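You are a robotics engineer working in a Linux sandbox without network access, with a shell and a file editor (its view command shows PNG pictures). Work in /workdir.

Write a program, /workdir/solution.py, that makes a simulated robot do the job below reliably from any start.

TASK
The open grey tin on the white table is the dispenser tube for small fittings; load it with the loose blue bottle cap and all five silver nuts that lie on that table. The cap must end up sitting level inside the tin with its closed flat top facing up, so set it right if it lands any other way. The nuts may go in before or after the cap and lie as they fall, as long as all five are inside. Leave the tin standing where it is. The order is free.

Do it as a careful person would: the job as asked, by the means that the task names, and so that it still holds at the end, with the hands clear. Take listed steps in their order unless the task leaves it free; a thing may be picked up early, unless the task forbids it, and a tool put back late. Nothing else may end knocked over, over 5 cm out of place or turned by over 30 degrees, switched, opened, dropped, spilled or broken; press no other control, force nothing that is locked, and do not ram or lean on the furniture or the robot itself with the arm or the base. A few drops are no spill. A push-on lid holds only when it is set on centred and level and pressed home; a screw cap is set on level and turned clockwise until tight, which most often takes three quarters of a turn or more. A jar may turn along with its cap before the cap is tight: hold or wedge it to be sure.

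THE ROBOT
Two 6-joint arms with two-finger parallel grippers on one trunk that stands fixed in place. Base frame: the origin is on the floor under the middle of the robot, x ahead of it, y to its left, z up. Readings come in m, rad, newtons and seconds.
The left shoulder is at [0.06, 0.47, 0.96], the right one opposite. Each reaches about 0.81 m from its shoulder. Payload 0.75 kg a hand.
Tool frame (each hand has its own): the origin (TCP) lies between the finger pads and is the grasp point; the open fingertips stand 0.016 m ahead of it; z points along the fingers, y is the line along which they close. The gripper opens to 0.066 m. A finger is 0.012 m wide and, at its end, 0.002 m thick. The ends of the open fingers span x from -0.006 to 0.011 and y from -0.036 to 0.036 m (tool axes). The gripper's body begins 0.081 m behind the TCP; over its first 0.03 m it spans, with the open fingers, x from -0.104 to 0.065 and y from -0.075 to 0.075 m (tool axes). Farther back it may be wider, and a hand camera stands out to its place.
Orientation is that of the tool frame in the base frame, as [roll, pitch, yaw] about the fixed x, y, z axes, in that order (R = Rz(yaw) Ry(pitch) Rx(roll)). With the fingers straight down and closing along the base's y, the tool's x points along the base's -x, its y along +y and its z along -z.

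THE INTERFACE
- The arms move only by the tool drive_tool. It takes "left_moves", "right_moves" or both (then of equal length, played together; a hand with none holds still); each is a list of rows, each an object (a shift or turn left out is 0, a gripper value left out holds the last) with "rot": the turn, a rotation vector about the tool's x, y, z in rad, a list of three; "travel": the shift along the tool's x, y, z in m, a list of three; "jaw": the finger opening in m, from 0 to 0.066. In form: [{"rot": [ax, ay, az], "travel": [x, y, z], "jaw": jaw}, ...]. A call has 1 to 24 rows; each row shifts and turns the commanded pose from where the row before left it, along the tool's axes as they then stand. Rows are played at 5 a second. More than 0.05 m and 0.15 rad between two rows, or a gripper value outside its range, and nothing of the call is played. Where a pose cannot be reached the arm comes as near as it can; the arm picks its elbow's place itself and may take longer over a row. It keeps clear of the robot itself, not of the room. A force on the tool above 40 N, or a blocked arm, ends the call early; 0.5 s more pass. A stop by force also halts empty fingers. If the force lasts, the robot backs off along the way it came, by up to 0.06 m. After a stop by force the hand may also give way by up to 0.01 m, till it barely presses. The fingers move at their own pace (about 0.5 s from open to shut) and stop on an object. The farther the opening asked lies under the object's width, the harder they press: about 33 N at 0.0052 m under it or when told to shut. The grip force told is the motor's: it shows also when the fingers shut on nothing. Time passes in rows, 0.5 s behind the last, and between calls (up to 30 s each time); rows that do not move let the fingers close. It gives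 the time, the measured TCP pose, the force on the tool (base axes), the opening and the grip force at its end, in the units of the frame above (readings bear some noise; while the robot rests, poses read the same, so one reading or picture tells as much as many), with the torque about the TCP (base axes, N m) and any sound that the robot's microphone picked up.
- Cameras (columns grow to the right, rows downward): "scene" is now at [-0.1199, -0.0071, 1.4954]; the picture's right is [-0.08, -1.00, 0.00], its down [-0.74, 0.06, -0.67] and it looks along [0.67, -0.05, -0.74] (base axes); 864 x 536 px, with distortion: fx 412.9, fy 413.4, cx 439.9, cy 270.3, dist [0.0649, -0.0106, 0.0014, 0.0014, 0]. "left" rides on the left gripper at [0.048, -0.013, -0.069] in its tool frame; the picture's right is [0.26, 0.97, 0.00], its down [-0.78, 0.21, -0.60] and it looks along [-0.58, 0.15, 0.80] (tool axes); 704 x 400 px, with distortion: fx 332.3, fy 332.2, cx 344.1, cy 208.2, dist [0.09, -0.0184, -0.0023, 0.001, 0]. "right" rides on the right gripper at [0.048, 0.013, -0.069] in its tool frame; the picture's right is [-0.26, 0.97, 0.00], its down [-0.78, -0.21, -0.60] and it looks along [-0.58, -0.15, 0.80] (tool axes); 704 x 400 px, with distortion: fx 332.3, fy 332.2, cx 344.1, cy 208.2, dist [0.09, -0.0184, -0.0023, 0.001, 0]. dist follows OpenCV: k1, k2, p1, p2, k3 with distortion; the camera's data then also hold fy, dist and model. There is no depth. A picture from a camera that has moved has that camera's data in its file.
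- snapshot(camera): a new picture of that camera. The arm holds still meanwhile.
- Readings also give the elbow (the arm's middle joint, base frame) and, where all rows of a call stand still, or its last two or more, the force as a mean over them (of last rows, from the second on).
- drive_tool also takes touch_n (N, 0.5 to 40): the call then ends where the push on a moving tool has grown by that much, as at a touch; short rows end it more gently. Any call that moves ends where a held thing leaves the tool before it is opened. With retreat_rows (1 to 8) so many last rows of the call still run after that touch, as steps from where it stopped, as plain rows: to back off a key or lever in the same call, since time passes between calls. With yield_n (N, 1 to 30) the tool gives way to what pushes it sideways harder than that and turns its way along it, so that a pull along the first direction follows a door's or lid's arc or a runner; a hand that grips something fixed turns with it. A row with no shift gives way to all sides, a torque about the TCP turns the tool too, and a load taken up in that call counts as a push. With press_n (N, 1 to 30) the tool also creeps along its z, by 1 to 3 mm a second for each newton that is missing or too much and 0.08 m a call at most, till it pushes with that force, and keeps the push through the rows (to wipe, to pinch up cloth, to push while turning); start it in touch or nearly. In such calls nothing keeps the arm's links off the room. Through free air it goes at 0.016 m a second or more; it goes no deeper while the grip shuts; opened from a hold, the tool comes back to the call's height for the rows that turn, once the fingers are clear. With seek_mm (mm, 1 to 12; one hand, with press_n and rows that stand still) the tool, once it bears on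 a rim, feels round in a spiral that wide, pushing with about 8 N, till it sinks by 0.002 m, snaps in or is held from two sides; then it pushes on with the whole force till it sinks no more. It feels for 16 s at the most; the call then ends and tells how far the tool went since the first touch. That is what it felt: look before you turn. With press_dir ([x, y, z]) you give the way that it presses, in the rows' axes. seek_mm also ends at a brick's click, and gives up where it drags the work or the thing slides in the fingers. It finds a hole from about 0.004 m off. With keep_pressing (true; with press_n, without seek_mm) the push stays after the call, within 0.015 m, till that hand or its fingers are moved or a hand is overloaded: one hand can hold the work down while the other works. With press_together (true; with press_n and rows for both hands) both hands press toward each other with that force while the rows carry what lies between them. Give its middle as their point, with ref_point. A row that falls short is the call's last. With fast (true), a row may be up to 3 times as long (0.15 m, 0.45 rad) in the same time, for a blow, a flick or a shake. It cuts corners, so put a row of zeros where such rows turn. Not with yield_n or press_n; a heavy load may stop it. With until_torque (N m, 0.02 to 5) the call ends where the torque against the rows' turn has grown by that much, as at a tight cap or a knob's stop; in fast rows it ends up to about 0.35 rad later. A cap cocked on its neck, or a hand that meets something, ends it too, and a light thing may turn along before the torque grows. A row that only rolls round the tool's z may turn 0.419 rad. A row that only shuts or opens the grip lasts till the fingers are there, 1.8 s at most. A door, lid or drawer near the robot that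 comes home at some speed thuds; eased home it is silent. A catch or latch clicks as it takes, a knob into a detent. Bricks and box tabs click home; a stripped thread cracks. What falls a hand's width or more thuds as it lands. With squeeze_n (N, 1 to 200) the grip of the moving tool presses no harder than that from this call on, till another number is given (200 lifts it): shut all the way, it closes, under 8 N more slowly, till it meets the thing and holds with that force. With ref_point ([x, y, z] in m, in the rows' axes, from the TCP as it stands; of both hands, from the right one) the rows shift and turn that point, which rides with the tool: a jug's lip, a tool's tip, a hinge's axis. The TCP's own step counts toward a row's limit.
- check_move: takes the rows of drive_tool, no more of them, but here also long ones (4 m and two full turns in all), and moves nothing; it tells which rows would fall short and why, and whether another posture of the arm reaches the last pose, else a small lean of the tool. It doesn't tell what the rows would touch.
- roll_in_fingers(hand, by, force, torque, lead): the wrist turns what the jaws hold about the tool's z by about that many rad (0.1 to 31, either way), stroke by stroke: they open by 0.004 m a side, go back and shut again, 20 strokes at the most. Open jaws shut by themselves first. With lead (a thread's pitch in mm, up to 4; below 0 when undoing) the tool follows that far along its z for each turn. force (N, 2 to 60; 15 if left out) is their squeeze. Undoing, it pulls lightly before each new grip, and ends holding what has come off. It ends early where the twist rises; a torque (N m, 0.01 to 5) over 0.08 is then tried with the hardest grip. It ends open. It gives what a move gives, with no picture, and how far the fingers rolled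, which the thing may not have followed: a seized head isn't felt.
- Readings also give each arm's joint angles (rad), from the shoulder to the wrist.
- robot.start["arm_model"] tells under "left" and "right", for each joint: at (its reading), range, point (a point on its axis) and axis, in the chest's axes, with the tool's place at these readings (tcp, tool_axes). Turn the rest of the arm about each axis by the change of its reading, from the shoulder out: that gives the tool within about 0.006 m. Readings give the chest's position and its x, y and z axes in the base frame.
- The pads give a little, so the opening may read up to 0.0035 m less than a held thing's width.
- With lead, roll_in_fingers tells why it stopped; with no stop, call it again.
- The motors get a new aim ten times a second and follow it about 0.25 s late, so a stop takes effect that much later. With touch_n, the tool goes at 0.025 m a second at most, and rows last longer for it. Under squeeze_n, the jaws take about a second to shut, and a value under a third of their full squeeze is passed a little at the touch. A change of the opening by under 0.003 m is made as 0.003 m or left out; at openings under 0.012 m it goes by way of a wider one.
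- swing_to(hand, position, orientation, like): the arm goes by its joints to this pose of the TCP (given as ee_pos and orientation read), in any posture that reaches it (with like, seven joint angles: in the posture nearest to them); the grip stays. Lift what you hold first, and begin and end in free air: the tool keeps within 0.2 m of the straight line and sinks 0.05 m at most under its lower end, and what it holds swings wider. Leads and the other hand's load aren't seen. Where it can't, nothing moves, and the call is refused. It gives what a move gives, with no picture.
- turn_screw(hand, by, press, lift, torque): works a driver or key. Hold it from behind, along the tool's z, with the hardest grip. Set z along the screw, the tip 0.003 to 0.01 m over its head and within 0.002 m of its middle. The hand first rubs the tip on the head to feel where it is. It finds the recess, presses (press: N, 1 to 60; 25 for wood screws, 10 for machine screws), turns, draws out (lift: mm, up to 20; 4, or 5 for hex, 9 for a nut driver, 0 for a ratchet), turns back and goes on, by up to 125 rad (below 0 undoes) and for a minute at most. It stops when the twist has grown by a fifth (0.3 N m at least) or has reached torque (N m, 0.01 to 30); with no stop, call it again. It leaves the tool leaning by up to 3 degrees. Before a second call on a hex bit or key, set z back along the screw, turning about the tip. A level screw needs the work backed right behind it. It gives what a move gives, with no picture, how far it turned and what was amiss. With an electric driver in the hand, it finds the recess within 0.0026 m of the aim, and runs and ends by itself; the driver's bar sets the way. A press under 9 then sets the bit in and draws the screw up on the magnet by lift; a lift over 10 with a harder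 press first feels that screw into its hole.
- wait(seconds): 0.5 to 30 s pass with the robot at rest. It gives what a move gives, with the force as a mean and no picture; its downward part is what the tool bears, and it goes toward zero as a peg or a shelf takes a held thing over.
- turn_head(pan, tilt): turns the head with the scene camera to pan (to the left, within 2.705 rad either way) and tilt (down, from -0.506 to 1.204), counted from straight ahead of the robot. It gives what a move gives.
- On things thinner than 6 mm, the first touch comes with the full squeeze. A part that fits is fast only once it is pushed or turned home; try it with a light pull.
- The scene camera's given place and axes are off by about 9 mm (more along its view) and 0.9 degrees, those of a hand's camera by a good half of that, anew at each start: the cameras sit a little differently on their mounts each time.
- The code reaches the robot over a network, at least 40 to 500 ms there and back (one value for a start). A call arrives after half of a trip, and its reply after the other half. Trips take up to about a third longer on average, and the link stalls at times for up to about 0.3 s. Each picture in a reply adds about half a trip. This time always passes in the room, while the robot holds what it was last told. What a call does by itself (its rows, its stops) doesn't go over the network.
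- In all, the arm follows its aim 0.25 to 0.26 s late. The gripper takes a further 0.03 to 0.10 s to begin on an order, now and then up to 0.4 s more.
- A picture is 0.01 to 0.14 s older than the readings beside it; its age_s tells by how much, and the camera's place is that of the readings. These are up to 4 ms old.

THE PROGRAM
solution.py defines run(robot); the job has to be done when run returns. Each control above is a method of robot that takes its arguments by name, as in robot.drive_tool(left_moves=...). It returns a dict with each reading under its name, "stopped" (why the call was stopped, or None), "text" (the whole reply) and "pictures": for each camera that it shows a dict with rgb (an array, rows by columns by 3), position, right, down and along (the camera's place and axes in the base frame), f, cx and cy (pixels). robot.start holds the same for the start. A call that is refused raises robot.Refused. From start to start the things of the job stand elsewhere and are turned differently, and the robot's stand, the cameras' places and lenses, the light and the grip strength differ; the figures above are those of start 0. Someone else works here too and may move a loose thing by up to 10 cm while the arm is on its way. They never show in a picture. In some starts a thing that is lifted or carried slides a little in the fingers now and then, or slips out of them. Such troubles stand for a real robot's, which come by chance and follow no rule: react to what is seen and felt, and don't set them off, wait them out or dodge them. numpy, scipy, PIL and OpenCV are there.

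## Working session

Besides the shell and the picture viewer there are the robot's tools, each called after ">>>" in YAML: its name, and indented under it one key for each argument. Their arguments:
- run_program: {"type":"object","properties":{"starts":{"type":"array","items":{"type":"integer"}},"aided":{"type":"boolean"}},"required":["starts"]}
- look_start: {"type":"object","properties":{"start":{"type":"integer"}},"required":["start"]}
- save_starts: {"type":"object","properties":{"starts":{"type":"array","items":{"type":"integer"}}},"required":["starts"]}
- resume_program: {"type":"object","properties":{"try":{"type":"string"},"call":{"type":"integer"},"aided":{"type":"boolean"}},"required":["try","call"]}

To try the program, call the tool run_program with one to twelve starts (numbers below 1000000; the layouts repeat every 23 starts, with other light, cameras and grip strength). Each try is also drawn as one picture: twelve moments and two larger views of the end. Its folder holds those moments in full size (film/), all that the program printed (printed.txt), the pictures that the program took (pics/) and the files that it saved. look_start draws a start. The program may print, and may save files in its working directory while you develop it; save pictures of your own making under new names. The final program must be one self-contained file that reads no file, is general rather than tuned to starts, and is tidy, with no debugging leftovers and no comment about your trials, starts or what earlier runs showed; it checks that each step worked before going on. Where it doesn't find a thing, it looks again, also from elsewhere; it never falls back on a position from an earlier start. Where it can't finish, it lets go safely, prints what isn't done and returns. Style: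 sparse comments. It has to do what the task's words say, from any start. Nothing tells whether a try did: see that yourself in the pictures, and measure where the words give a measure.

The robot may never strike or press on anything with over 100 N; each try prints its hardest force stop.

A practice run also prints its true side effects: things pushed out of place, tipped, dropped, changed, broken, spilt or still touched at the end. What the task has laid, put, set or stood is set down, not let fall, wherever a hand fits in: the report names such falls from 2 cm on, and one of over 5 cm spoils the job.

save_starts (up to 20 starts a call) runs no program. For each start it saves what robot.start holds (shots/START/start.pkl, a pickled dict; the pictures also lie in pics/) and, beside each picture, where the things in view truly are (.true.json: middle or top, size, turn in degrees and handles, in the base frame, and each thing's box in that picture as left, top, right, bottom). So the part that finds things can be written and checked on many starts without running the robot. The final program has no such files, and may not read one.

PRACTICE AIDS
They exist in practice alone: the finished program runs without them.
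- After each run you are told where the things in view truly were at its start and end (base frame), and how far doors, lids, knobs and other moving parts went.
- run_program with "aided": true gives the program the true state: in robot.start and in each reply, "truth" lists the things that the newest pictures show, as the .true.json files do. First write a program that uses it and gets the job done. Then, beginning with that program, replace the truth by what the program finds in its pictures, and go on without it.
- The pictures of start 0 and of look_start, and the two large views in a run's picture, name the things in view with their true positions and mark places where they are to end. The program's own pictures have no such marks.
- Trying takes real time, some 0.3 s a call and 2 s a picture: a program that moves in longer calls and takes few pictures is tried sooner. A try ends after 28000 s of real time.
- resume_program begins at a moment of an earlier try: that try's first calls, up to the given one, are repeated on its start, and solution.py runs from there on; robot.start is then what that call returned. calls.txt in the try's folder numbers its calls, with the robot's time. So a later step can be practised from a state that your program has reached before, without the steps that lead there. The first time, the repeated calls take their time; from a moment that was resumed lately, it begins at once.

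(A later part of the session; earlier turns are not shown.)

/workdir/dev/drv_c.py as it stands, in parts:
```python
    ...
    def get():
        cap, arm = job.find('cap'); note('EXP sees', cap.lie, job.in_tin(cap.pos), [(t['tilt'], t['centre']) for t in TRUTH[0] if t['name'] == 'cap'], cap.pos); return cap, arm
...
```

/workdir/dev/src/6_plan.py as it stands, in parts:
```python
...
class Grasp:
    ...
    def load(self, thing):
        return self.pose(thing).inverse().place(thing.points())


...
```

```bash
cd /workdir/dev; cat src/7_job.py; cat drv_log.py drv_c.py
```

```text
# ---------------------------------------------------------------- the job

CAP_STEPS, NUT_STEPS = 14, 24
MISSES = 4
DETOUR = 10
FINE = [0.005, 0.005, 0.004, 0.005, 0.005]
SURE_SPOT = 0.035


class Job:
    def __init__(self, robot):
        self.robot = robot
        self.arms = [Arm(robot, "left"), Arm(robot, "right")]
        self.tin = None
        self.things, self.bare = [], []
        self.misses, self.given_up = [], []
        self.held = None
        self.cap_seated = False
        self.loaded = self.lost_over_tin = 0

    # ------------------------------------------------------------ looking

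    def tin_points(self):
        return self.tin + TIN_H / 2 * UP + disc_points(TIN_R, TIN_H)

    def in_tin(self, place):
        return apart(place, self.tin) < TIN_BORE

    def others(self, thing):
        return [other for other in self.things if other is not thing]

    def nearest_arm(self, place):
        return min(self.arms, key=lambda arm: apart(arm.shoulder, place))

    def survey(self, pan=None):
        """Maps the table with the head camera."""
        self.stand_clear()
        if pan is not None:
            self.robot.turn_head(pan=pan, tilt=HEAD_TILT)
        view = View(self.robot.snapshot(camera="scene")["pictures"]["scene"])
        found = find_tin(view, AREA, [0.01, 0.01, 0.012, 0.003, 0.003])
        if not found:
            return
        foot, height, _ = found
        if self.tin is None or apart(foot, self.tin) > 0.025:
            self.tin = foot
        view = view.moved(at_height(self.tin - foot, height)).without([self.tin_points()])
        self.things = nut_spots(view, AREA)[:max(NUTS - self.loaded, 0) + 2]
        if not self.cap_seated:
            self.things += cap_spots(view, AREA)
        self.bare = bare_places(view, self.tin + np.array([[0, -0.3, 0], [0.16, 0.3, 0]]))
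        note('survey', self.tin, [(n.kind, n.pos[:2], round(float(n.score), 3)) for n in self.things], len(self.bare))

    def align(self, arm, sigma):
        """Corrects the arm by how its camera sees the tin; False if it doesn't."""
        found = find_tin(arm.look(), square(self.tin, 0.035), sigma)
        if found:
            foot, height, lean = found
            arm.correct(at_height(self.tin - foot, height), lean)
            note('  align', arm.side, (foot - self.tin) * 1000, 'dz %.1f' % (height * 1000), np.degrees(lean))
        else:
            note('  ALIGN FAILED')
        return bool(found)

    def aim(self, arm, target, distance, cost):
        """Brings the hand camera to bear on the target; False if the arm gets no view of it."""
        pose = vantage(arm, target, distance, cost)
        if pose:
            arm.travel(pose, JAW_MAX)
        return bool(pose)

    def calibrate(self, arm):
        """Finds the camera's mount from the fingertips and the arm's errors from the tin, trying several views."""
        for aside in (np.zeros(3), *0.035 * spokes(6)):
            if self.aim(arm, self.tin + TIN_H / 2 * UP + aside, 0.24, lambda ray: abs(slant(ray) - 0.7)):
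                mount = find_mount(arm.look(), arm.width, arm.given_mount)
                note('  mount', arm.side, mount and (mount.pos - arm.given_mount.pos) * 1000)
                arm.mount = mount or arm.mount
                if mount and self.align(arm, [0.02, 0.02, 0.015, 0.06, 0.06]):
                    arm.calibrated = True
                    return
        raise Trouble(f"the {arm.side} hand camera doesn't show both the fingertips and the tin")

    def use(self, arm):
        for other in self.arms:
            if other is not arm:
                other.park()
        if not arm.calibrated:
            self.calibrate(arm)

    def look_into_tin(self, arm):
        for aside in (np.zeros(3), *0.025 * spokes(3)):
            if self.aim(arm, self.tin + 0.05 * UP + aside, 0.18, lambda ray: 3 * slant(ray)) and self.align(arm, FINE):
                cap = find_cap_in_tin(arm.look(), self.tin)
                if cap:
                    return [cap]
        return []

    def look_at_table(self, arm, guess):
        """Looks past the tin from above, or at an end of a cap that lies on its side."""
        def cost(ray):
            hidden = gap_to(guess.pos - np.linspace(0, 0.2, 40)[:, None] * ray, self.tin, TIN_R, TIN_H) < 0.02
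            return hidden + (4 * abs(0.5 - abs(ray @ guess.axes[:, 2])) if guess.rolls else slant(ray))

        if not self.aim(arm, guess.pos, 0.2, cost):
            return []
        view, area = arm.look().without([self.tin_points()]), square(guess.pos, 0.13)
        found = [find_nut(view, spot, 0.006) for spot in nut_spots(view, area)]
        if not self.cap_seated:
            found += [find_cap(view, spot) for spot in cap_spots(view, area)]
        return [thing for thing, _ in filter(None, found)]

    def inspect(self, arm, guess):
        """Looks closely at a place and brings the map up to date with what shows there."""
        self.things = [old for old in self.things if apart(old.pos, guess.pos) > 0.015]
        self.use(arm)
        seen = self.look_into_tin(arm) if self.in_tin(guess.pos) else self.look_at_table(arm, guess)
        self.things = seen + [old for old in self.things
                              if all(apart(old.pos, new.pos) > 0.02 or old.kind != new.kind for new in seen)]
        note('inspect', arm.side, guess.pos[:2], [(n.kind, n.lie, n.pos[:2], round(float(n.score), 2)) for n in seen])
        return seen

    def searches(self, kind):
        """Ever wider searches; it pauses after each."""
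        yield
        self.survey()
        yield
        if kind == "nut" and self.loaded >= NUTS:
            return
        if kind == "cap" and self.tin is not None:
            self.things.append(Thing("cap", self.tin))
            yield
        for pan in (0.35, -0.35, 0.0):
            self.survey(pan)
            yield
        if self.tin is None:
            return
        for place in (*(self.tin + 0.09 * spokes(4)), *box_points((0.34, -0.36, TABLE), (0.58, 0.36, TABLE), 0.145)):
            if not self.in_tin(place):
                self.inspect(self.nearest_arm(place), Thing(kind, place))
                yield

    def candidates(self, kind):
        """Where things of this kind may be. A nut on its side is a doubtful sight, and faint spots are more so."""
        things = [thing for thing in self.things
                  if thing.kind == kind and all(apart(thing.pos, place) > 0.02 for place in self.given_up)]
        if kind == "cap":
            return things
        sure = [nut for nut in things if nut.lie != "side" and nut.score >= SURE_SPOT]
        return sure if sure or self.loaded >= NUTS else things

    def find(self, kind):
        """The next thing of this kind and the arm that has just looked at it, or None."""
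        for _ in self.searches(kind):
            for _ in range(3 * NUTS):
                if not self.candidates(kind):
                    break
                guess = best(self.candidates(kind))
                arm = self.nearest_arm(guess.pos) if self.in_tin(guess.pos) else self.choose(guess)[0]
                seen = self.inspect(arm, guess)
                for thing in sorted(self.candidates(kind), key=lambda thing: apart(thing.pos, guess.pos)):
                    ends_known = guess.rolls or not thing.rolls or self.in_tin(thing.pos)
                    if thing in seen and apart(thing.pos, guess.pos) < 0.03 and ends_known:
                        return thing, arm
        return None

    # ------------------------------------------------------------ deciding

    def resting_pose(self, arm, thing, axes, load):
        """Where to set a thing down: on bare table, handy for the arm that is to go on with it."""
        shoulder, others = (self.nearest_arm(self.tin) if thing.ready else arm).shoulder, self.others(thing)
        places = [place for place in self.bare if apart(place, self.tin) > 0.11 and apart(place, shoulder) < 0.6
                  and all(apart(place, other.pos) > 0.06 for other in others)]
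        places.sort(key=lambda place: abs(apart(place, shoulder) - 0.44) + max(0.16 - apart(place, self.tin), 0))
        return resting_pose(arm, axes, load, places, self.tin, others)

    def missed(self, thing):
        """How the hand stood in the attempts at this thing that went wrong."""
        return [axes for place, axes in self.misses if apart(place, thing.pos) < 0.02]

    def plan(self, arm, thing):
        """The best grasp with this arm, and its cost: into the tin, else turned over, else to a better place."""
        handy = apart(arm.shoulder, self.tin) < apart(self.nearest_arm(self.tin).shoulder, self.tin) + 0.04
        options, heights = [], {}
        for cost, grasp in grasp_options(arm, thing, self.tin, self.others(thing)):
            cost += sum(length(turn_of(axes.T @ grasp.axes)) < 0.4 for axes in self.missed(thing))
            options.append((cost + DETOUR, replace(grasp, release=grasp.axes)))
            if thing.ready:
                key = round(grasp.pitch, 2) if thing.kind == "cap" else None
                if key not in heights:
                    heights[key] = delivery(arm, self.tin, grasp, grasp.load(thing))[0]
                if heights[key] <= (TIN_H if handy else RELEASE_HEIGHTS[thing.kind][1]):
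                    options.append((cost + 40 * heights[key], grasp))
            elif grasp.width > CAP_H:
                options += [(cost + 3 * short, replace(grasp, release=axes)) for short, axes in turnings(thing, grasp)]
        hopeless = set()
        for cost, grasp in sorted(options, key=lambda option: option[0]):
            if grasp.release is None:
                return cost, grasp
            tilt = tuple(grasp.release[2].round(2))
            if tilt not in hopeless and self.resting_pose(arm, thing, grasp.release, grasp.load(thing)):
                return cost, grasp
            hopeless.add(tilt)
        return np.inf, None

    def choose(self, thing, favourite=None):
        """The better arm for a thing, and its grasp or None."""
        plans = [(arm, *self.plan(arm, thing)) for arm in self.arms]
        arm, _, grasp = min(plans, key=lambda plan: (plan[1] - 2 * (plan[0] is favourite), apart(plan[0].shoulder, thing.pos)))
        return arm, grasp

    # ------------------------------------------------------------ handling

    def refine(self, arm, thing):
        view = arm.look().without([self.tin_points()])
        found = find_cap(view, thing) if thing.kind == "cap" else find_nut(view, thing, 0.012)
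        if not found or found[0].lie != thing.lie:
            raise Trouble(f"the {thing.kind} is not where it lay")
        note('  refine', (found[0].pos - thing.pos) * 1000, 'dz %.1f' % (found[1] * 1000), '%.2f' % found[0].score, found[0].lie)
        thing.pos = found[0].pos
        arm.correct(found[1] * UP)

    def enter(self, arm, path, jaw=None):
        """Aligns over the tin, from higher up if the first view fails, and sinks along the path."""
        for rise in (0.02, 0.04, 0.07):
            arm.travel(arm.eased(path[0].shifted(rise * UP)), jaw, within=0.004)
            if self.align(arm, FINE):
                break
        else:
            raise Trouble("the tin is not where it stood")
        arm.move(path[0])
        for pose in path[1:]:
            arm.follow([pose])
        arm.settle(path[-1], 0.0025)
        note('  at', (arm.pose.place(TIP) - path[-1].place(TIP)) * 1000, arm.width)

    def pick(self, arm, thing, grasp):
        if self.in_tin(thing.pos):
            pose = grasp.pose(thing)
            depth = TABLE + TIN_H - pose.place(TIP)[2]
            self.enter(arm, [pose.shifted(rise * UP) for rise in np.linspace(depth, 0, 5)], grasp.jaw)
        else:
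            arm.travel(grasp.pose(thing).back(APPROACH), grasp.jaw, within=0.004)
            for gap in (0.018, 0.0):
                self.refine(arm, thing)
                arm.move(grasp.pose(thing).back(gap))
            note('  at', (arm.pose.place(TIP) - grasp.pose(thing).place(TIP)) * 1000)
        arm.set_jaw(0.0, squeeze_n=CAP_SQUEEZE if thing.kind == "cap" else 200)
        note('  grip', arm.width)
        if not grasp.holds(arm.width):
            arm.set_jaw(grasp.jaw)
            raise Trouble(f"the grip missed the {thing.kind}")
        arm.load = arm.pose.inverse().place(thing.points())
        self.held = arm, thing, grasp
        self.things.remove(thing)

    def release(self, jaw):
        arm, thing, grasp = self.held
        if not grasp.holds(arm.width):
            raise Trouble(f"the {thing.kind} has slipped in the fingers")
        arm.set_jaw(jaw)
        arm.load, self.held = NO_LOAD, None

    def set_down(self, axes):
        """Sets what is held on bare table or, for want of room, back where it was."""
        arm, thing, grasp = self.held
        pose = self.resting_pose(arm, thing, axes, arm.load) or grasp.pose(thing)
        place = pose.place(arm.load.mean(0))
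        note('  set down', place)
        arm.travel(pose.shifted(0.02 * UP), within=0.003)
        arm.follow(arm.line(arm.pose, pose, 0.008))
        arm.set_jaw(grasp.jaw)
        arm.load, self.held = NO_LOAD, None
        self.things.append(Thing(thing.kind, at_height(place, TABLE + thing.size[1] / 2), score=1.0))

    def deliver(self):
        arm, thing, grasp = self.held
        # Each nut gets its own spot, so that they don't stack up under the fingers.
        aside = 0.7 * spoke(np.array(2.5 * self.loaded)) * (thing.kind == "nut")
        height, path = delivery(arm, self.tin, grasp, arm.load, aside)
        if path is None:
            raise Trouble(f"the {arm.side} arm doesn't get into the tin")
        note('  deliver', arm.side, 'height %.0f' % (height * 1000), 'lean %.0f' % np.degrees(np.arccos(-path[0].axes[2, 2])))
        self.enter(arm, path)
        self.release(grasp.loose)
        if thing.kind == "cap":
            self.things.append(Thing("cap", self.tin, score=1.0))
        else:
            self.loaded += 1
        arm.move(arm.raised(arm.pose), within=0.008)

    def carry(self, thing, seen_by):
        arm, grasp = self.choose(thing, seen_by)
        if grasp is None or len(self.missed(thing)) >= MISSES:
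            print(f"Giving up on the {thing.kind} at {thing.pos[:2].round(3)}.")
            self.given_up.append(thing.pos)
            return
        note(' pick', arm.side, thing.kind, thing.lie, thing.pos, 'pitch %.0f' % np.degrees(grasp.pitch), 'into tin' if grasp.release is None else 'to table')
        self.use(arm)
        try:
            self.pick(arm, thing, grasp)
        except Trouble:
            self.misses.append((thing.pos, grasp.axes))
            raise
        if grasp.release is None:
            self.deliver()
        else:
            self.set_down(grasp.release)

    def empty_hand(self):
        """After trouble: sets down what is still held."""
        if self.held is None:
            return
        arm, thing, grasp = self.held
        arm.set_jaw(0.0)
        if arm.width > CAP_WALL / 2:
            self.set_down(grasp.axes)
        else:
            self.lost_over_tin += thing.kind == "nut" and apart(arm.pose.pos, self.tin) < TIN_R + 0.03
            arm.load, self.held = NO_LOAD, None

    # ------------------------------------------------------------ the whole

    def cap_step(self):
        """Brings the cap one step nearer to its seat; False when nothing is left to do."""
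        found = self.find("cap")
        if found and self.in_tin(found[0].pos) and found[0].lie == "flat":
            self.cap_seated = True
            self.things.remove(found[0])
        elif found:
            self.carry(*found)
        return bool(found) and not self.cap_seated

    def nut_step(self):
        found = self.find("nut")
        if found:
            self.carry(*found)
        return bool(found)

    def stand_clear(self):
        for arm in self.arms:
            arm.park()

    def persist(self, step, tries):
        """Repeats a step while it finds work. After trouble it begins with empty hands and a new map."""
        troubled = False
        for _ in range(tries):
            try:
                self.empty_hand()
                if troubled:
                    self.things, troubled = [], False
                if not step():
                    return
            except (Trouble, self.robot.Refused) as trouble:
                print(f"Trying again: {trouble}.")
                note('TROUBLE', trouble)
                troubled = True

    def report(self):
        missing = NUTS - self.loaded
        if self.held:
            print(f"Not done: the {self.held[1].kind} could not be set down and is still held.")
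        if not self.cap_seated:
            print("Not done: the cap was not seen sitting top up in the tin.")
        if missing > self.lost_over_tin:
            print(f"Not done: {missing - self.lost_over_tin} of the nuts did not go into the tin.")
        if missing > 0 and self.lost_over_tin:
            print(f"Unsure: {min(missing, self.lost_over_tin)} of the nuts slipped over the tin and did not turn up outside it.")
        if self.cap_seated and missing <= 0:
            print("The cap sits top up in the tin, and all the nuts are in.")

    def work(self):
        self.persist(self.cap_step, CAP_STEPS)
        self.persist(self.nut_step, NUT_STEPS)
        self.persist(self.stand_clear, 4)
        self.report()


def run(robot):
    Job(robot).work()


import pickle, traceback, sys
LOG = []
np.set_printoptions(precision=3, suppress=True, linewidth=250)
def note(*a):
    with open('log.txt', 'a') as f: print(*a, file=f)
_look = Arm.look
def look(arm):
    v = _look(arm); w = copy.copy(v); w.rgb = v.rgb.astype(np.uint8); w.grey = None; w.free = v.free.astype(np.uint8)
    f = sys._getframe(1); job = f.f_locals.get('self')
    LOG.append(dict(tag=f.f_code.co_name, caller=f.f_back.f_code.co_name, side=arm.side, view=vars(w), pose=vars(arm.pose), width=arm.width, mount=vars(arm.mount),
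                    load=arm.load, tin=getattr(job, 'tin', None), truth=TRUTH[0], thing=vars(f.f_locals['thing']).copy() if 'thing' in f.f_locals else None))
    return v
Arm.look = look
TRUTH = [None]
class Spy:
    def __init__(s, robot): s._r = robot; s.start = robot.start; s.Refused = robot.Refused; s.n = 0
    def __getattr__(s, name):
        def call(**k):
            r = getattr(s._r, name)(**k); s.n += 1
            if name == 'snapshot': TRUTH[0] = r.get('truth')
            if r.get('stopped'): note('   [call %d] stopped:' % s.n, r['stopped'])
            if name == 'drive_tool' and 'sound' in r['text'].lower(): note('   [call %d]' % s.n, [l for l in r['text'].split('\n') if 'sound' in l.lower()])
            return r
        return call
_release = Job.release
def release(self, jaw):
    thing = self.held[1]; self.held[0].look(); _release(self, jaw)
Job.release = release
_run = run
def run(robot):
    try: _run(Spy(robot))
    finally: pickle.dump(LOG, open('log.pkl', 'wb'))

def sabotage(job):
    def force(thing, arm, grasp):
        job.use(arm); job.pick(arm, thing, grasp)
        job.deliver() if grasp.release is None else job.set_down(grasp.release)
    def get():
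        cap, arm = job.find('cap'); note('EXP sees', cap.lie, job.in_tin(cap.pos), [(t['tilt'], t['centre']) for t in TRUTH[0] if t['name'] == 'cap'], cap.pos); return cap, arm
    cap, arm = get(); cap.lie = 'upturned'; job.carry(cap, arm)
    for _ in range(4):
        cap, arm = get()
        if not cap.rolls: break
        cap.yaw += np.pi; job.carry(cap, arm)
    cap.lie = 'flat'; job.carry(cap, arm)
    for _ in range(6):
        cap, arm = get()
        if cap.rolls and not job.in_tin(cap.pos): break
        job.carry(cap, arm)
    opts = [(c + 2 * abs(g.pitch), g) for c, g in grasp_options(arm, cap, job.tin, job.others(cap)) if delivery(arm, job.tin, g, g.load(cap))[1]]
    if opts: force(cap, arm, cheapest(opts)[1])
    job.cap_seated = True; job.things = []; n = 0
    for k in range(4):
        nut, arm = job.find('nut')
        g = cheapest([(c + 5 * abs(g.pitch + 0.55), g) for c, g in grasp_options(arm, nut, job.tin, job.others(nut))])[1]
        if g.pitch < -0.3:
            g.release = hand_axes(0.0, np.radians(52)); force(nut, arm, g); job.given_up.append(job.things[-1].pos); n += 1
            if n == 2: break
        else: job.given_up.append(nut.pos)
    job.cap_seated = False; job.things = []; job.given_up = []; job.misses = []
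def run(robot):
    job = Job(Spy(robot))
    try:
        try: sabotage(job)
        except Exception: note(traceback.format_exc())
        note('EXP ======== real work'); job.work()
    finally: pickle.dump(LOG, open('log.pkl', 'wb'))
```

```bash
cd /workdir; ls; ls tries 2>/dev/null | tail -5; for s in 147 148 150; do d=$(ls -d */014_start$s 014_start$s 2>/dev/null); echo == $d; cut -c1-200 $d/log.txt | uniq -c | head -75; done
```

```text
dev
pics
runs
shots
solution.py
start0
== runs/014_start147
      1 survey [ 0.344 -0.005  0.92 ] [('nut', array([0.321, 0.089]), 0.095), ('nut', array([ 0.36 , -0.123]), 0.094), ('nut', array([ 0.402, -0.269]), 0.071), ('nut', array([ 0.483, -0.178]), 0.052), ('nut',
      1   mount left [ 3.707 -4.322  1.995]
      1   align left [ 5.054 12.529  0.   ] dz 4.9 [-2.788  0.501  0.   ]
      1     cap flat 0.93 0.96 92
      1 inspect left [0.439 0.115] [('nut', 'flat', array([0.495, 0.156]), 0.59), ('cap', 'flat', array([0.434, 0.114]), 0.93)]
      1 EXP sees flat False [(0, [0.44, 0.121, 0.933])] [0.434 0.114 0.933]
      1  pick left cap upturned [0.434 0.114 0.933] pitch -35 to table
      1     cap upturned 0.91 0.93 89
      1   refine [-2.473 -2.997  0.   ] dz -4.9 0.91 upturned
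      1     cap upturned 0.97 0.96 46
      1   refine [1.595 0.139 0.   ] dz 0.2 0.97 upturned
      1   at [-0.583 -1.868  0.22 ]
      1   grip 0.0458
      1   set down [0.444 0.255 0.945]
      1     cap side 0.98 0.98 94
      1 inspect left [0.444 0.255] [('nut', 'flat', array([0.487, 0.151]), 0.82), ('cap', 'side', array([0.429, 0.26 ]), 0.98)]
      1     cap side 0.98 1.00 96
      1 inspect left [0.429 0.26 ] [('nut', 'flat', array([0.477, 0.159]), 0.87), ('cap', 'side', array([0.431, 0.259]), 0.98)]
      1 EXP sees side False [(90, [0.437, 0.269, 0.944])] [0.431 0.259 0.944]
      1  pick left cap side [0.431 0.259 0.944] pitch -25 to table
      1     cap side 0.97 0.84 81
      1   refine [2.244 1.796 0.   ] dz -4.1 0.97 side
      1     cap side 0.98 0.84 81
      1   refine [0.906 0.392 0.   ] dz 0.3 0.98 side
      1   at [-1.119 -0.092  0.723]
      1   grip 0.0455
      1   set down [0.444 0.255 0.938]
      1     cap flat 0.91 0.95 91
      1 inspect left [0.444 0.255] [('nut', 'flat', array([0.485, 0.153]), 0.79), ('cap', 'upturned', array([0.44 , 0.271]), 0.91)]
      1 EXP sees upturned False [(180, [0.448, 0.28, 0.933])] [0.44  0.271 0.933]
      1  pick left cap flat [0.44  0.271 0.933] pitch 15 into tin
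      1     cap flat 0.95 0.75 72
      1   refine [2.017 1.161 0.   ] dz 8.7 0.95 flat
      1     cap flat 0.97 0.71 68
      1   refine [1.804 0.238 0.   ] dz -0.6 0.97 flat
      1   at [ 0.182 -1.17   0.25 ]
      1   grip 0.0451
      1   deliver left height 31 lean 15
      1   align left [-0.155  2.513  0.   ] dz -3.0 [-0.041 -0.06   0.   ]
      1   unsettled left [[-0.1, -0.2, 2.4], [-0.0, -0.4, -2.4], [0.1, -1.0, -3.1], [0.1, -0.8, -3.5], [-0.3, -0.0, -4.0], [-0.4, 0.4, -4.1]] [-1.02   0.857  0.756  0.029  1.438  0.009] [-1.023  0.849  0.757 
      1   at [-0.545  0.885  1.259] 0.0451
      1   mount right [ 3.045  0.633 -4.365]
      1   align right [-5.476  2.752  0.   ] dz -3.6 [-2.531 -4.018  0.   ]
      1   align right [3.348 3.72  0.   ] dz -3.5 [-0.03   0.053  0.   ]
      1     in tin flat 0.82 [np.float32(0.2232976)]
      1 inspect right [ 0.344 -0.005] [('cap', 'upturned', array([ 0.345, -0.01 ]), 0.82)]
      1 EXP sees upturned True [(180, [0.346, -0.006, 0.937])] [ 0.345 -0.01   0.937]
      1  pick right cap upturned [ 0.345 -0.01   0.937] pitch -0 to table
      1   align right [ 0.623 -1.04   0.   ] dz 2.4 [-0.145  0.044  0.   ]
      1   at [0.351 0.302 1.608] 0.0123
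      1   grip 0.0046
      1   set down [ 0.464 -0.305  0.934]
      1     cap flat 0.93 0.96 92
      1 inspect right [ 0.464 -0.305] [('nut', 'flat', array([ 0.407, -0.262]), 0.84), ('cap', 'upturned', array([ 0.472, -0.306]), 0.93)]
      1 EXP sees upturned False [(180, [0.468, -0.303, 0.933])] [ 0.472 -0.306  0.933]
      1  pick right cap upturned [ 0.472 -0.306  0.933] pitch -35 to table
      1     cap upturned 0.92 0.76 73
      1   refine [ 2.893 -0.999  0.   ] dz -3.2 0.92 upturned
      1     cap upturned 0.97 0.96 46
      1   refine [-1.674 -0.225  0.   ] dz 0.7 0.97 upturned
      1   at [-0.519  0.335 -0.444]
      1   grip 0.0465
      1   set down [ 0.464 -0.305  0.945]
      1     cap side 0.88 0.75 72
      1 inspect right [ 0.464 -0.305] [('nut', 'flat', array([ 0.407, -0.262]), 0.83), ('nut', 'side', array([ 0.48 , -0.304]), 0.41), ('cap', 'side', array([ 0.473, -0.285]), 0.88)]
      1     cap side 0.98 0.82 79
      1 inspect right [ 0.473 -0.285] [('nut', 'flat', array([ 0.405, -0.26 ]), 0.82), ('cap', 'side', array([ 0.472, -0.284]), 0.98)]
      1 EXP sees side False [(90, [0.466, -0.284, 0.944])] [ 0.472 -0.284  0.944]
      1     cap side 0.94 0.73 70
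      1   refine [-4.808 -2.223  0.   ] dz 6.3 0.94 side
      1     cap side 0.96 0.82 79
      1   refine [-0.062 -0.118  0.   ] dz 2.9 0.96 side
      1   at [-0.708  0.17   0.169]
      1   grip 0.0448
      1   deliver right height 35 lean 15
== runs/014_start148
      1 survey [ 0.396 -0.122  0.92 ] [('nut', array([ 0.348, -0.229]), 0.083), ('nut', array([ 0.332, -0.277]), 0.076), ('nut', array([0.291, 0.006]), 0.073), ('nut', array([ 0.301, -0.154]), 0.066), ('nut',
      1   mount right [ 4.611 -0.591  3.468]
      1   align right [ 1.549 -6.19   0.   ] dz 0.5 [0.014 0.131 0.   ]
      1     cap flat 0.96 1.00 48
      1 inspect right [0.433 0.046] [('nut', 'flat', array([ 0.361, -0.01 ]), 0.89), ('cap', 'flat', array([0.438, 0.046]), 0.96)]
      1 EXP sees flat False [(0, [0.44, 0.039, 0.933])] [0.438 0.046 0.933]
      1  pick right cap upturned [0.438 0.046 0.933] pitch 50 to table
      1     cap upturned 0.98 0.86 83
      1   refine [ 0.603 -0.849  0.   ] dz 3.1 0.98 upturned
      1     cap upturned 0.93 0.71 68
      1   refine [-0.559 -0.14   0.   ] dz -0.4 0.93 upturned
      1   at [-0.202 -0.545  0.357]
      1   grip 0.0452
      1   set down [ 0.456 -0.282  0.945]
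      1     cap side 0.97 0.84 81
      1 inspect right [ 0.456 -0.282] [('cap', 'side', array([ 0.461, -0.282]), 0.97)]
      1     cap side 0.98 0.89 85
      1 inspect right [ 0.461 -0.282] [('cap', 'side', array([ 0.461, -0.281]), 0.98)]
      1 EXP sees side False [(90, [0.462, -0.288, 0.944])] [ 0.461 -0.281  0.944]
      1  pick right cap side [ 0.461 -0.281  0.944] pitch -10 to table
      1     cap side 0.91 0.80 77
      1   refine [-0.274 -0.679  0.   ] dz -1.5 0.91 side
      1     cap side 0.94 0.81 78
      1   refine [0.374 0.17  0.   ] dz -0.3 0.94 side
      1   at [ 0.443 -0.091 -0.87 ]
      1   grip 0.0452
      1   set down [ 0.456 -0.282  0.943]
      1     cap flat 0.92 0.99 95
      1 inspect right [ 0.456 -0.282] [('cap', 'upturned', array([ 0.453, -0.283]), 0.92)]
      1 EXP sees upturned False [(180, [0.455, -0.289, 0.933])] [ 0.453 -0.283  0.933]
      1  pick right cap flat [ 0.453 -0.283  0.933] pitch -0 into tin
      1     cap flat 0.94 0.93 89
      1   refine [-0.346 -0.474  0.   ] dz -0.0 0.94 flat
      1     cap flat 0.95 0.91 87
      1   refine [ 0.262 -0.148  0.   ] dz -0.4 0.95 flat
      1   at [ 0.727  0.671 -1.264]
      1   grip 0.0445
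      1   deliver right height 30 lean 0
      1   align right [ 0.864 -0.072  0.   ] dz -1.4 [-0.057  0.004  0.   ]
      1   at [-0.851 -0.094 -0.662] 0.0445
      1   align right [0.898 1.713 0.   ] dz -0.6 [ 0.001 -0.014  0.   ]
      1     in tin flat 0.78 [np.float32(0.30113232)]
      1 inspect right [ 0.396 -0.122] [('cap', 'upturned', array([ 0.393, -0.126]), 0.78)]
      1 EXP sees upturned True [(180, [0.397, -0.132, 0.937])] [ 0.393 -0.126  0.937]
      1  pick right cap upturned [ 0.393 -0.126  0.937] pitch 0 to table
      1   align right [ 0.058 -2.656  0.   ] dz 1.2 [-0.013 -0.103  0.   ]
      1   at [-0.649  0.241  0.314] 0.0133
      1   grip 0.0061
      1 Traceback (most recent call last):
      1   File "solution.py", line 1518, in run
      1     try: sabotage(job)
      1          ~~~~~~~~^^^^^
      1   File "solution.py", line 1503, in sabotage
      1     job.carry(cap, arm)
      1     ~~~~~~~~~^^^^^^^^^^
      1   File "solution.py", line 1373, in carry
      1     self.pick(arm, thing, grasp)
      1     ~~~~~~~~~^^^^^^^^^^^^^^^^^^^
      1   File "solution.py", line 1324, in pick
      1     raise Trouble(f"the grip missed the {thing.kind}")
      1 <run_path>.Trouble: the grip missed the cap
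      1 
      1 EXP ======== real work
      4   ALIGN FAILED
      1 inspect right [ 0.393 -0.126] []
      4   ALIGN FAILED
      1 inspect right [ 0.396 -0.122] []
      1 inspect right [ 0.486 -0.122] []
      1     cap side 0.46 0.23 14
      1 inspect right [ 0.396 -0.032] []
      1 inspect right [ 0.306 -0.122] []
      1     cap side 0.46 0.23 14
      1 inspect right [ 0.396 -0.212] []
      1     cap side 0.47 0.37 21
      1 inspect right [ 0.34 -0.36] []
== runs/014_start150
      1 survey [ 0.411 -0.026  0.92 ] [('nut', array([ 0.364, -0.126]), 0.067), ('nut', array([ 0.354, -0.305]), 0.06), ('nut', array([0.333, 0.287]), 0.048), ('nut', array([0.4  , 0.099]), 0.046), ('nut', ar
      1   mount left [-6.239 -1.975 -0.963]
      1   align left [-9.104  5.078  0.   ] dz 0.9 [ 3.211 -2.15   0.   ]
      1     cap flat 0.93 0.88 84
      1 inspect left [0.453 0.101] [('nut', 'flat', array([0.391, 0.09 ]), 0.94), ('cap', 'flat', array([0.45 , 0.099]), 0.93)]
      1 EXP sees flat False [(0, [0.44, 0.096, 0.933])] [0.45  0.099 0.933]
      1  pick left cap upturned [0.45  0.099 0.933] pitch -35 to table
      1     cap upturned 0.83 0.74 54
      1   refine [ 3.31  -7.566  0.   ] dz -4.2 0.83 upturned
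      1     cap upturned 0.96 0.82 79
      1   refine [-1.571 -0.202  0.   ] dz -1.8 0.96 upturned
      1   at [ 0.852 -0.664  0.702]
      1   grip 0.0462
      1   set down [0.431 0.234 0.945]
      1     cap side 0.90 0.85 82
      1 inspect left [0.431 0.234] [('cap', 'side', array([0.431, 0.236]), 0.9)]
      1     cap side 0.96 0.95 91
      1 inspect left [0.431 0.236] [('cap', 'side', array([0.433, 0.236]), 0.96)]
      1 EXP sees side False [(90, [0.422, 0.235, 0.944])] [0.433 0.236 0.944]
      1  pick left cap side [0.433 0.236 0.944] pitch -25 to table
      1     cap side 0.90 0.73 70
      1   refine [-1.233 -2.669  0.   ] dz 10.6 0.90 side
      1     cap side 0.96 0.77 74
      1   refine [-2.781 -3.241  0.   ] dz -4.5 0.96 side
      1   at [0.491 0.407 0.21 ]
      1   grip 0.0454
      1   set down [0.431 0.234 0.938]
      1     cap flat 0.92 1.00 48
      1 inspect left [0.431 0.234] [('cap', 'upturned', array([0.426, 0.234]), 0.92)]
      1 EXP sees upturned False [(180, [0.417, 0.232, 0.933])] [0.426 0.234 0.933]
      1  pick left cap flat [0.426 0.234 0.933] pitch 25 into tin
      1     cap flat 0.96 0.77 74
      1   refine [ 1.253 -4.283  0.   ] dz -0.1 0.96 flat
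      1     cap flat 0.96 0.73 62
      1   refine [-1.544 -0.146  0.   ] dz -0.9 0.96 flat
      1   at [ 0.357  0.268 -0.752]
      1   grip 0.0448
      1   deliver left height 35 lean 25
      1   align left [-5.396 -5.     0.   ] dz -1.5 [ 0.062 -0.069  0.   ]
      1   at [0.49  0.58  0.743] 0.0448
      1   mount right [-1.265 -5.039  7.557]
      1   align right [-6.432 -8.349  0.   ] dz 2.5 [2.247 3.688 0.   ]
      1   align right [-5.395  9.749  0.   ] dz -2.7 [ 0.001 -0.016  0.   ]
      1     in tin flat 0.69 [np.float32(0.110884786)]
      1 inspect right [ 0.411 -0.026] [('cap', 'upturned', array([ 0.421, -0.044]), 0.69)]
      1 EXP sees upturned True [(180, [0.413, -0.048, 0.937])] [ 0.421 -0.044  0.937]
      1 survey [ 0.411 -0.026  0.92 ] [('nut', array([ 0.362, -0.125]), 0.07), ('nut', array([ 0.351, -0.305]), 0.058), ('nut', array([0.398, 0.101]), 0.051), ('nut', array([0.331, 0.289]), 0.049), ('nut', ar
      1   align right [-0.252  0.07   0.   ] dz 0.0 [-0.013 -0.057  0.   ]
      1     in tin flat 0.70 [np.float32(0.13218808)]
      1 inspect right [ 0.411 -0.026] [('cap', 'upturned', array([ 0.423, -0.044]), 0.7)]
      1 survey [ 0.411 -0.026  0.92 ] [('nut', array([ 0.363, -0.125]), 0.077), ('nut', array([ 0.352, -0.307]), 0.074), ('nut', array([ 0.479, -0.274]), 0.054), ('nut', array([0.398, 0.102]), 0.052), ('nut',
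      1 survey [ 0.411 -0.026  0.92 ] [('nut', array([0.331, 0.288]), 0.067), ('nut', array([ 0.363, -0.125]), 0.058), ('nut', array([0.397, 0.101]), 0.056), ('nut', array([ 0.354, -0.306]), 0.049), ('nut', a
      1 survey [ 0.411 -0.026  0.92 ] [('nut', array([ 0.352, -0.305]), 0.064), ('nut', array([ 0.363, -0.125]), 0.06), ('nut', array([0.397, 0.101]), 0.058), ('nut', array([0.333, 0.288]), 0.055), ('nut', ar
      1 inspect right [ 0.501 -0.026] [('nut', 'flat', array([0.395, 0.101]), 0.84)]
      1 inspect left [0.411 0.064] [('nut', 'flat', array([0.392, 0.1  ]), 0.96)]
      1 inspect right [ 0.321 -0.026] [('nut', 'flat', array([ 0.363, -0.135]), 0.96), ('nut', 'flat', array([0.405, 0.085]), 0.97)]
      1 inspect right [ 0.411 -0.116] [('nut', 'flat', array([ 0.366, -0.134]), 0.99)]
      1 inspect right [ 0.34 -0.36] [('nut', 'flat', array([ 0.359, -0.327]), 0.9)]
      1 inspect right [ 0.46 -0.36] [('nut', 'flat', array([ 0.484, -0.293]), 0.92)]
      1 inspect right [ 0.58 -0.36] [('nut', 'side', array([ 0.639, -0.402]), 0.3)]
      1 inspect right [ 0.34  -0.216] [('nut', 'flat', array([ 0.359, -0.321]), 0.93), ('nut', 'flat', array([ 0.371, -0.14 ]), 0.89)]
      1 inspect right [ 0.46  -0.216] [('nut', 'flat', array([ 0.482, -0.29 ]), 0.96), ('nut', 'flat', array([ 0.369, -0.135]), 0.81)]
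      1 inspect right [ 0.58  -0.216] []
      1 inspect right [ 0.34  -0.072] [('nut', 'flat', array([ 0.366, -0.136]), 0.97)]
      1 inspect right [ 0.46  -0.072] []
      1 inspect right [ 0.58  -0.072] []
      1 inspect left [0.34  0.072] []
      1 inspect left [0.46  0.072] [('nut', 'flat', array([0.393, 0.095]), 0.98)]
      1 inspect left [0.58  0.072] []
      1 inspect left [0.34  0.216] [('nut', 'flat', array([0.406, 0.106]), 0.87), ('nut', 'flat', array([0.319, 0.278]), 0.86)]
      1 inspect left [0.46  0.216] []
      1 inspect left [0.58  0.216] []
      1 inspect left [0.34 0.36] []
      1 inspect left [0.46 0.36] []
      1 inspect left [0.58 0.36] []
```

```bash
cd /workdir/runs; cut -c1-170 014_start147/log.txt | uniq -c | sed -n '76,135p'; cat 014_start147/printed.txt | uniq -c | head -20; ls 014_start148 014_start148/film; grep -n "" 014_start148/calls.txt | sed -n '1,5p'
```

```text
      1   align right [-1.069  2.198  0.   ] dz -11.2 [-0.033 -0.049  0.   ]
      1   at [-0.271  1.077  0.728] 0.0448
      1 survey [ 0.344 -0.005  0.92 ] [('nut', array([ 0.36 , -0.123]), 0.094), ('nut', array([0.321, 0.088]), 0.092), ('nut', array([ 0.403, -0.27 ]), 0.075), ('nut', array([0.5
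      1 inspect right [ 0.36  -0.123] [('nut', 'flat', array([ 0.358, -0.123]), 0.87)]
      1   refine [8.321 3.782 0.   ] dz -4.4 0.94 flat
      1   refine [-1.028 -0.11   0.   ] dz 0.6 0.92 flat
      1   at [-0.475 -0.31   0.153]
      1   grip 0.015
      1   set down [ 0.464 -0.305  0.931]
      1 inspect left [0.321 0.088] [('nut', 'flat', array([0.319, 0.086]), 0.89)]
      1   refine [-5.648 -3.047  0.   ] dz -2.5 0.94 flat
      1 Traceback (most recent call last):
      1   File "solution.py", line 1518, in run
      1     try: sabotage(job)
      1          ~~~~~~~~^^^^^
      1   File "solution.py", line 1511, in sabotage
      1     g.release = hand_axes(0.0, np.radians(52)); force(nut, arm, g); job.given_up.append(job.things[-1].pos); n += 1
      1                                                 ~~~~~^^^^^^^^^^^^^
      1   File "solution.py", line 1490, in force
      1     job.use(arm); job.pick(arm, thing, grasp)
      1                   ~~~~~~~~^^^^^^^^^^^^^^^^^^^
      1   File "solution.py", line 1317, in pick
      1     self.refine(arm, thing)
      1     ~~~~~~~~~~~^^^^^^^^^^^^
      1   File "solution.py", line 1290, in refine
      1     raise Trouble(f"the {thing.kind} is not where it lay")
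      1 <run_path>.Trouble: the nut is not where it lay
      1 
      1 EXP ======== real work
      1 survey [ 0.344 -0.005  0.92 ] [('nut', array([ 0.403, -0.27 ]), 0.076), ('nut', array([0.406, 0.108]), 0.07), ('nut', array([ 0.452, -0.29 ]), 0.062), ('nut', array([0.50
      1   align right [ 0.104 -0.689  0.   ] dz 6.2 [-0.009  0.031  0.   ]
      1     in tin flat 0.71 [np.float32(0.17084646)]
      1 inspect right [ 0.344 -0.005] [('cap', 'upturned', array([ 0.352, -0.024]), 0.71)]
      1 inspect right [ 0.403 -0.27 ] [('nut', 'flat', array([ 0.403, -0.264]), 0.97), ('nut', 'flat', array([ 0.487, -0.176]), 0.79)]
      1  pick right nut flat [ 0.403 -0.264  0.924] pitch -0 into tin
      1   refine [-3.274  0.805  0.   ] dz 1.0 0.88 flat
      1   refine [-1.146 -1.032  0.   ] dz 0.6 0.93 flat
      1   at [0.123 0.392 0.871]
      1   grip 0.0154
      1   deliver right height 52 lean 12
      1   align right [-1.005 -1.26   0.   ] dz -0.3 [0.054 0.085 0.   ]
      1   at [-1.379 -0.362 -1.744] 0.0154
      1 inspect right [ 0.487 -0.176] [('nut', 'side', array([ 0.446, -0.277]), 0.49)]
      1 inspect left [0.406 0.108] [('nut', 'flat', array([0.398, 0.105]), 0.83)]
      1  pick left nut flat [0.398 0.105 0.924] pitch -0 into tin
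      1   refine [1.828 1.332 0.   ] dz 2.4 0.95 flat
      1   refine [0.403 0.063 0.   ] dz -1.3 0.99 flat
      1   at [0.363 0.62  0.835]
      1   grip 0.0154
      1   deliver left height 52 lean 10
      1   align left [-0.177  0.353  0.   ] dz 0.5 [-0.046 -0.267  0.   ]
      1   at [-0.55  -0.058 -0.143] 0.0154
      1 inspect left [0.502 0.159] [('nut', 'flat', array([0.49 , 0.152]), 0.7)]
      1  pick left nut flat [0.49  0.152 0.924] pitch 5 into tin
      1   refine [2.18  2.079 0.   ] dz 0.1 0.91 flat
      1   refine [0.405 0.678 0.   ] dz -0.8 0.97 flat
      1   at [-0.679  0.04   1.046]
      1   grip 0.0154
      1   deliver left height 52 lean 15
      1   align left [0.634 0.115 0.   ] dz 1.9 [-0.095  0.018  0.   ]
      1 Giving up on the cap at [ 0.352 -0.024].
      1 The cap sits top up in the tin, and all the nuts are in.
014_start148:
calls.txt
film
film.png
log.pkl
log.txt
pics
printed.txt
solution.py

014_start148/film:
00_0s.png
01_1854s.png
02_2506s.png
03_2778s.png
04_3068s.png
05_3237s.png
06_3407s.png
07_3494s.png
08_3579s.png
09_3664s.png
10_3748s.png
11_3835s.png
1:1 2.4 s drive_tool
2:2 2.4 s snapshot
3:3 6.0 s drive_tool
4:4 6.1 s snapshot
5:5 6.2 s snapshot
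```

```bash
cd /workdir/dev; cat lib.py ed.py p2.py rep.py r1.py; python - <<'E'
import pickle
for s in (147,150):
    L=pickle.load(open(f'/workdir/runs/014_start{s}/log.pkl','rb'))
    for e in L:
        if e['tag']=='look_into_tin' and e['truth']:
            print(s,[(t['name'],t.get('tilt'),t['centre']) for t in e['truth'] if t['name'] in('cap','tin','tube','can')], e['tin'])
E
```

```text
import glob,os
_d=os.path.dirname(os.path.abspath(__file__))
for _f in sorted(glob.glob(_d+'/src/[0-9]*.py')):
    exec(compile(open(_f).read(),_f,'exec'))
import pickle,json
def montage(ims, n, name='z.png', scale=1):
    ims=[np.clip(i,0,255).astype(np.uint8) for i in ims]
    ims=[np.dstack([i]*3) if i.ndim==2 else i for i in ims]
    while len(ims)%n: ims.append(np.zeros_like(ims[0]))
    m=np.vstack([np.hstack(ims[j:j+n]) for j in range(0,len(ims),n)])
    if scale!=1: m=cv2.resize(m,None,fx=scale,fy=scale,interpolation=cv2.INTER_AREA if scale<1 else cv2.INTER_CUBIC)
    cv2.imwrite(_d+'/'+name,m[...,::-1])
def shot(i):
    s=pickle.load(open(f'{_d}/../shots/{i}/start.pkl','rb'))
    return s,json.load(open(f'{_d}/../shots/{i}/pics/000_scene.true.json'))['things']
np.set_printoptions(precision=1,suppress=True,linewidth=200)
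def logged(path):
    out=[]
    for e in pickle.load(open(path,'rb')):
        if 'view' in e:
            v=View.__new__(View); v.__dict__.update(e['view']); v.rgb=v.rgb.astype(np.float32); v.grey=v.rgb.mean(2); v.free=v.free.astype(np.float32); e['view']=v
        out.append(e)
    return out
def shade(v):
    im=v.rgb.copy(); edge=cv2.morphologyEx(v.free,cv2.MORPH_GRADIENT,np.ones((3,3)))>0; im[edge]=(255,0,0); return im
def note(*a): print(*a)
def edit(p, *pairs):
    p='/workdir/dev/src/'+p
    s=open(p).read()
    for a,b in pairs:
        assert s.count(a)==1,(p,a,s.count(a))
        s=s.replace(a,b)
    open(p,'w').write(s)
from lib import *
import time
class R: pass
rng=np.random.default_rng(0)
for i in (16,20,4,11,18,10,2):
    s,T=shot(i); r=R(); r.start=s; job=Job(r)
    job.tin=at_height([t for t in T if t['name']=='spares tin'][0]['centre'],TABLE)
    job.bare=list(job.tin+box_points((0,-0.3,0),(0.16,0.3,0),0.02))
    print(i,job.tin[:2].round(2).tolist()); t0=time.time()
    for x in np.arange(0.66,0.29,-0.06):
        row=''
        for y in np.arange(0.36,-0.37,-0.06):
            cell=''
            for kind,lie in (('cap','flat'),('cap','side'),('cap','upturned'),('nut','flat')):
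                t=Thing(kind,np.array([x,y,TABLE+(CAP_R if lie=='side' else 0.013 if kind=='cap' else 0.004)]),lie,rng.uniform(0,6.28)); job.things=[t]
                if apart(t.pos,job.tin)<TIN_R+t.size[0]+0.002 or not in_bounds(t.pos): cell+=' '; continue
                arm,g=job.choose(t)
                cell+='X' if g is None else arm.side[0] if g.release is None else ('T' if abs(g.release[2]-g.axes[2]).max()>0.1 else 'm')
            row+=cell+'|'
        print('  %.2f'%x,row)
    print('  %.0fs'%(time.time()-t0))
    if i==4: break
import sys,glob,re
for d in sorted(glob.glob('/workdir/runs/%s_start*'%sys.argv[1])):
    try: L=open(d+'/log.txt').read().replace('array','').split('\n')
    except Exception: continue
    n=lambda k: sum(k in l for l in L)
    print(d[14:],'picks',n(' pick '),'inspects',n('inspect'),'surveys',n('survey'),'setdown',n('set down'),'unsettled',n('unsettled'),'mounts',n('mount'),[re.sub(r'np.float32|\s+',' ',l)[:40] for l in L if 'in tin' in l])
    for l in L:
        if any(k in l for k in('TROUBLE','FAILED','stopped','sound','None','side','upturned')) and not l.startswith('inspect'): print('     ',l[:200])
from capset import *
import sys
for r in sys.argv[1:]:
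    L=logged(f'../runs/{r}/log.pkl'); last=None; ims=[]
    print(r)
    for k,e in enumerate(L):
        t=[t for t in (e['truth'] or []) if t['name']=='spares tin']
        if not t: continue
        c=np.array(t[0]['centre'][:2]+[t[0]['yaw']/1000])
        P=Pose(**e['pose'])
        if e['tag'] in('release',) or (last is not None and abs(c-last).max()>0.0011):
            s=''
            if e['tag']=='release':
                f=find_tin(e['view'],square(e['tin'],0.03),FINE)
                pts=P.place(np.concatenate([finger_points(e['width']+0.008)])); body=P.place(BODY)
                if f:
                    foot=f[0]-f[1]*UP
                    s='seen %s dz %.1f gap fingers %.1f (planned %.1f) body %.1f'%((f[0]-e['tin'])[:2]*1000,f[1]*1000,1000*gap_to(pts,foot,TIN_R,TIN_H,TIN_BORE),1000*gap_to(pts,e['tin'],TIN_R,TIN_H,TIN_BORE),1000*gap_to(body,foot,TIN_R,TIN_H))
            print(' ',k,e['tag'],e['caller'],e['side'],'lean %.0f'%np.degrees(slant(P.axes[:,2])),'moved',(c-last)*1000 if last is not None else '',s)
        last=cTraceback (most recent call last):
  File "<stdin>", line 6, in <module>
KeyError: 'centre'
```

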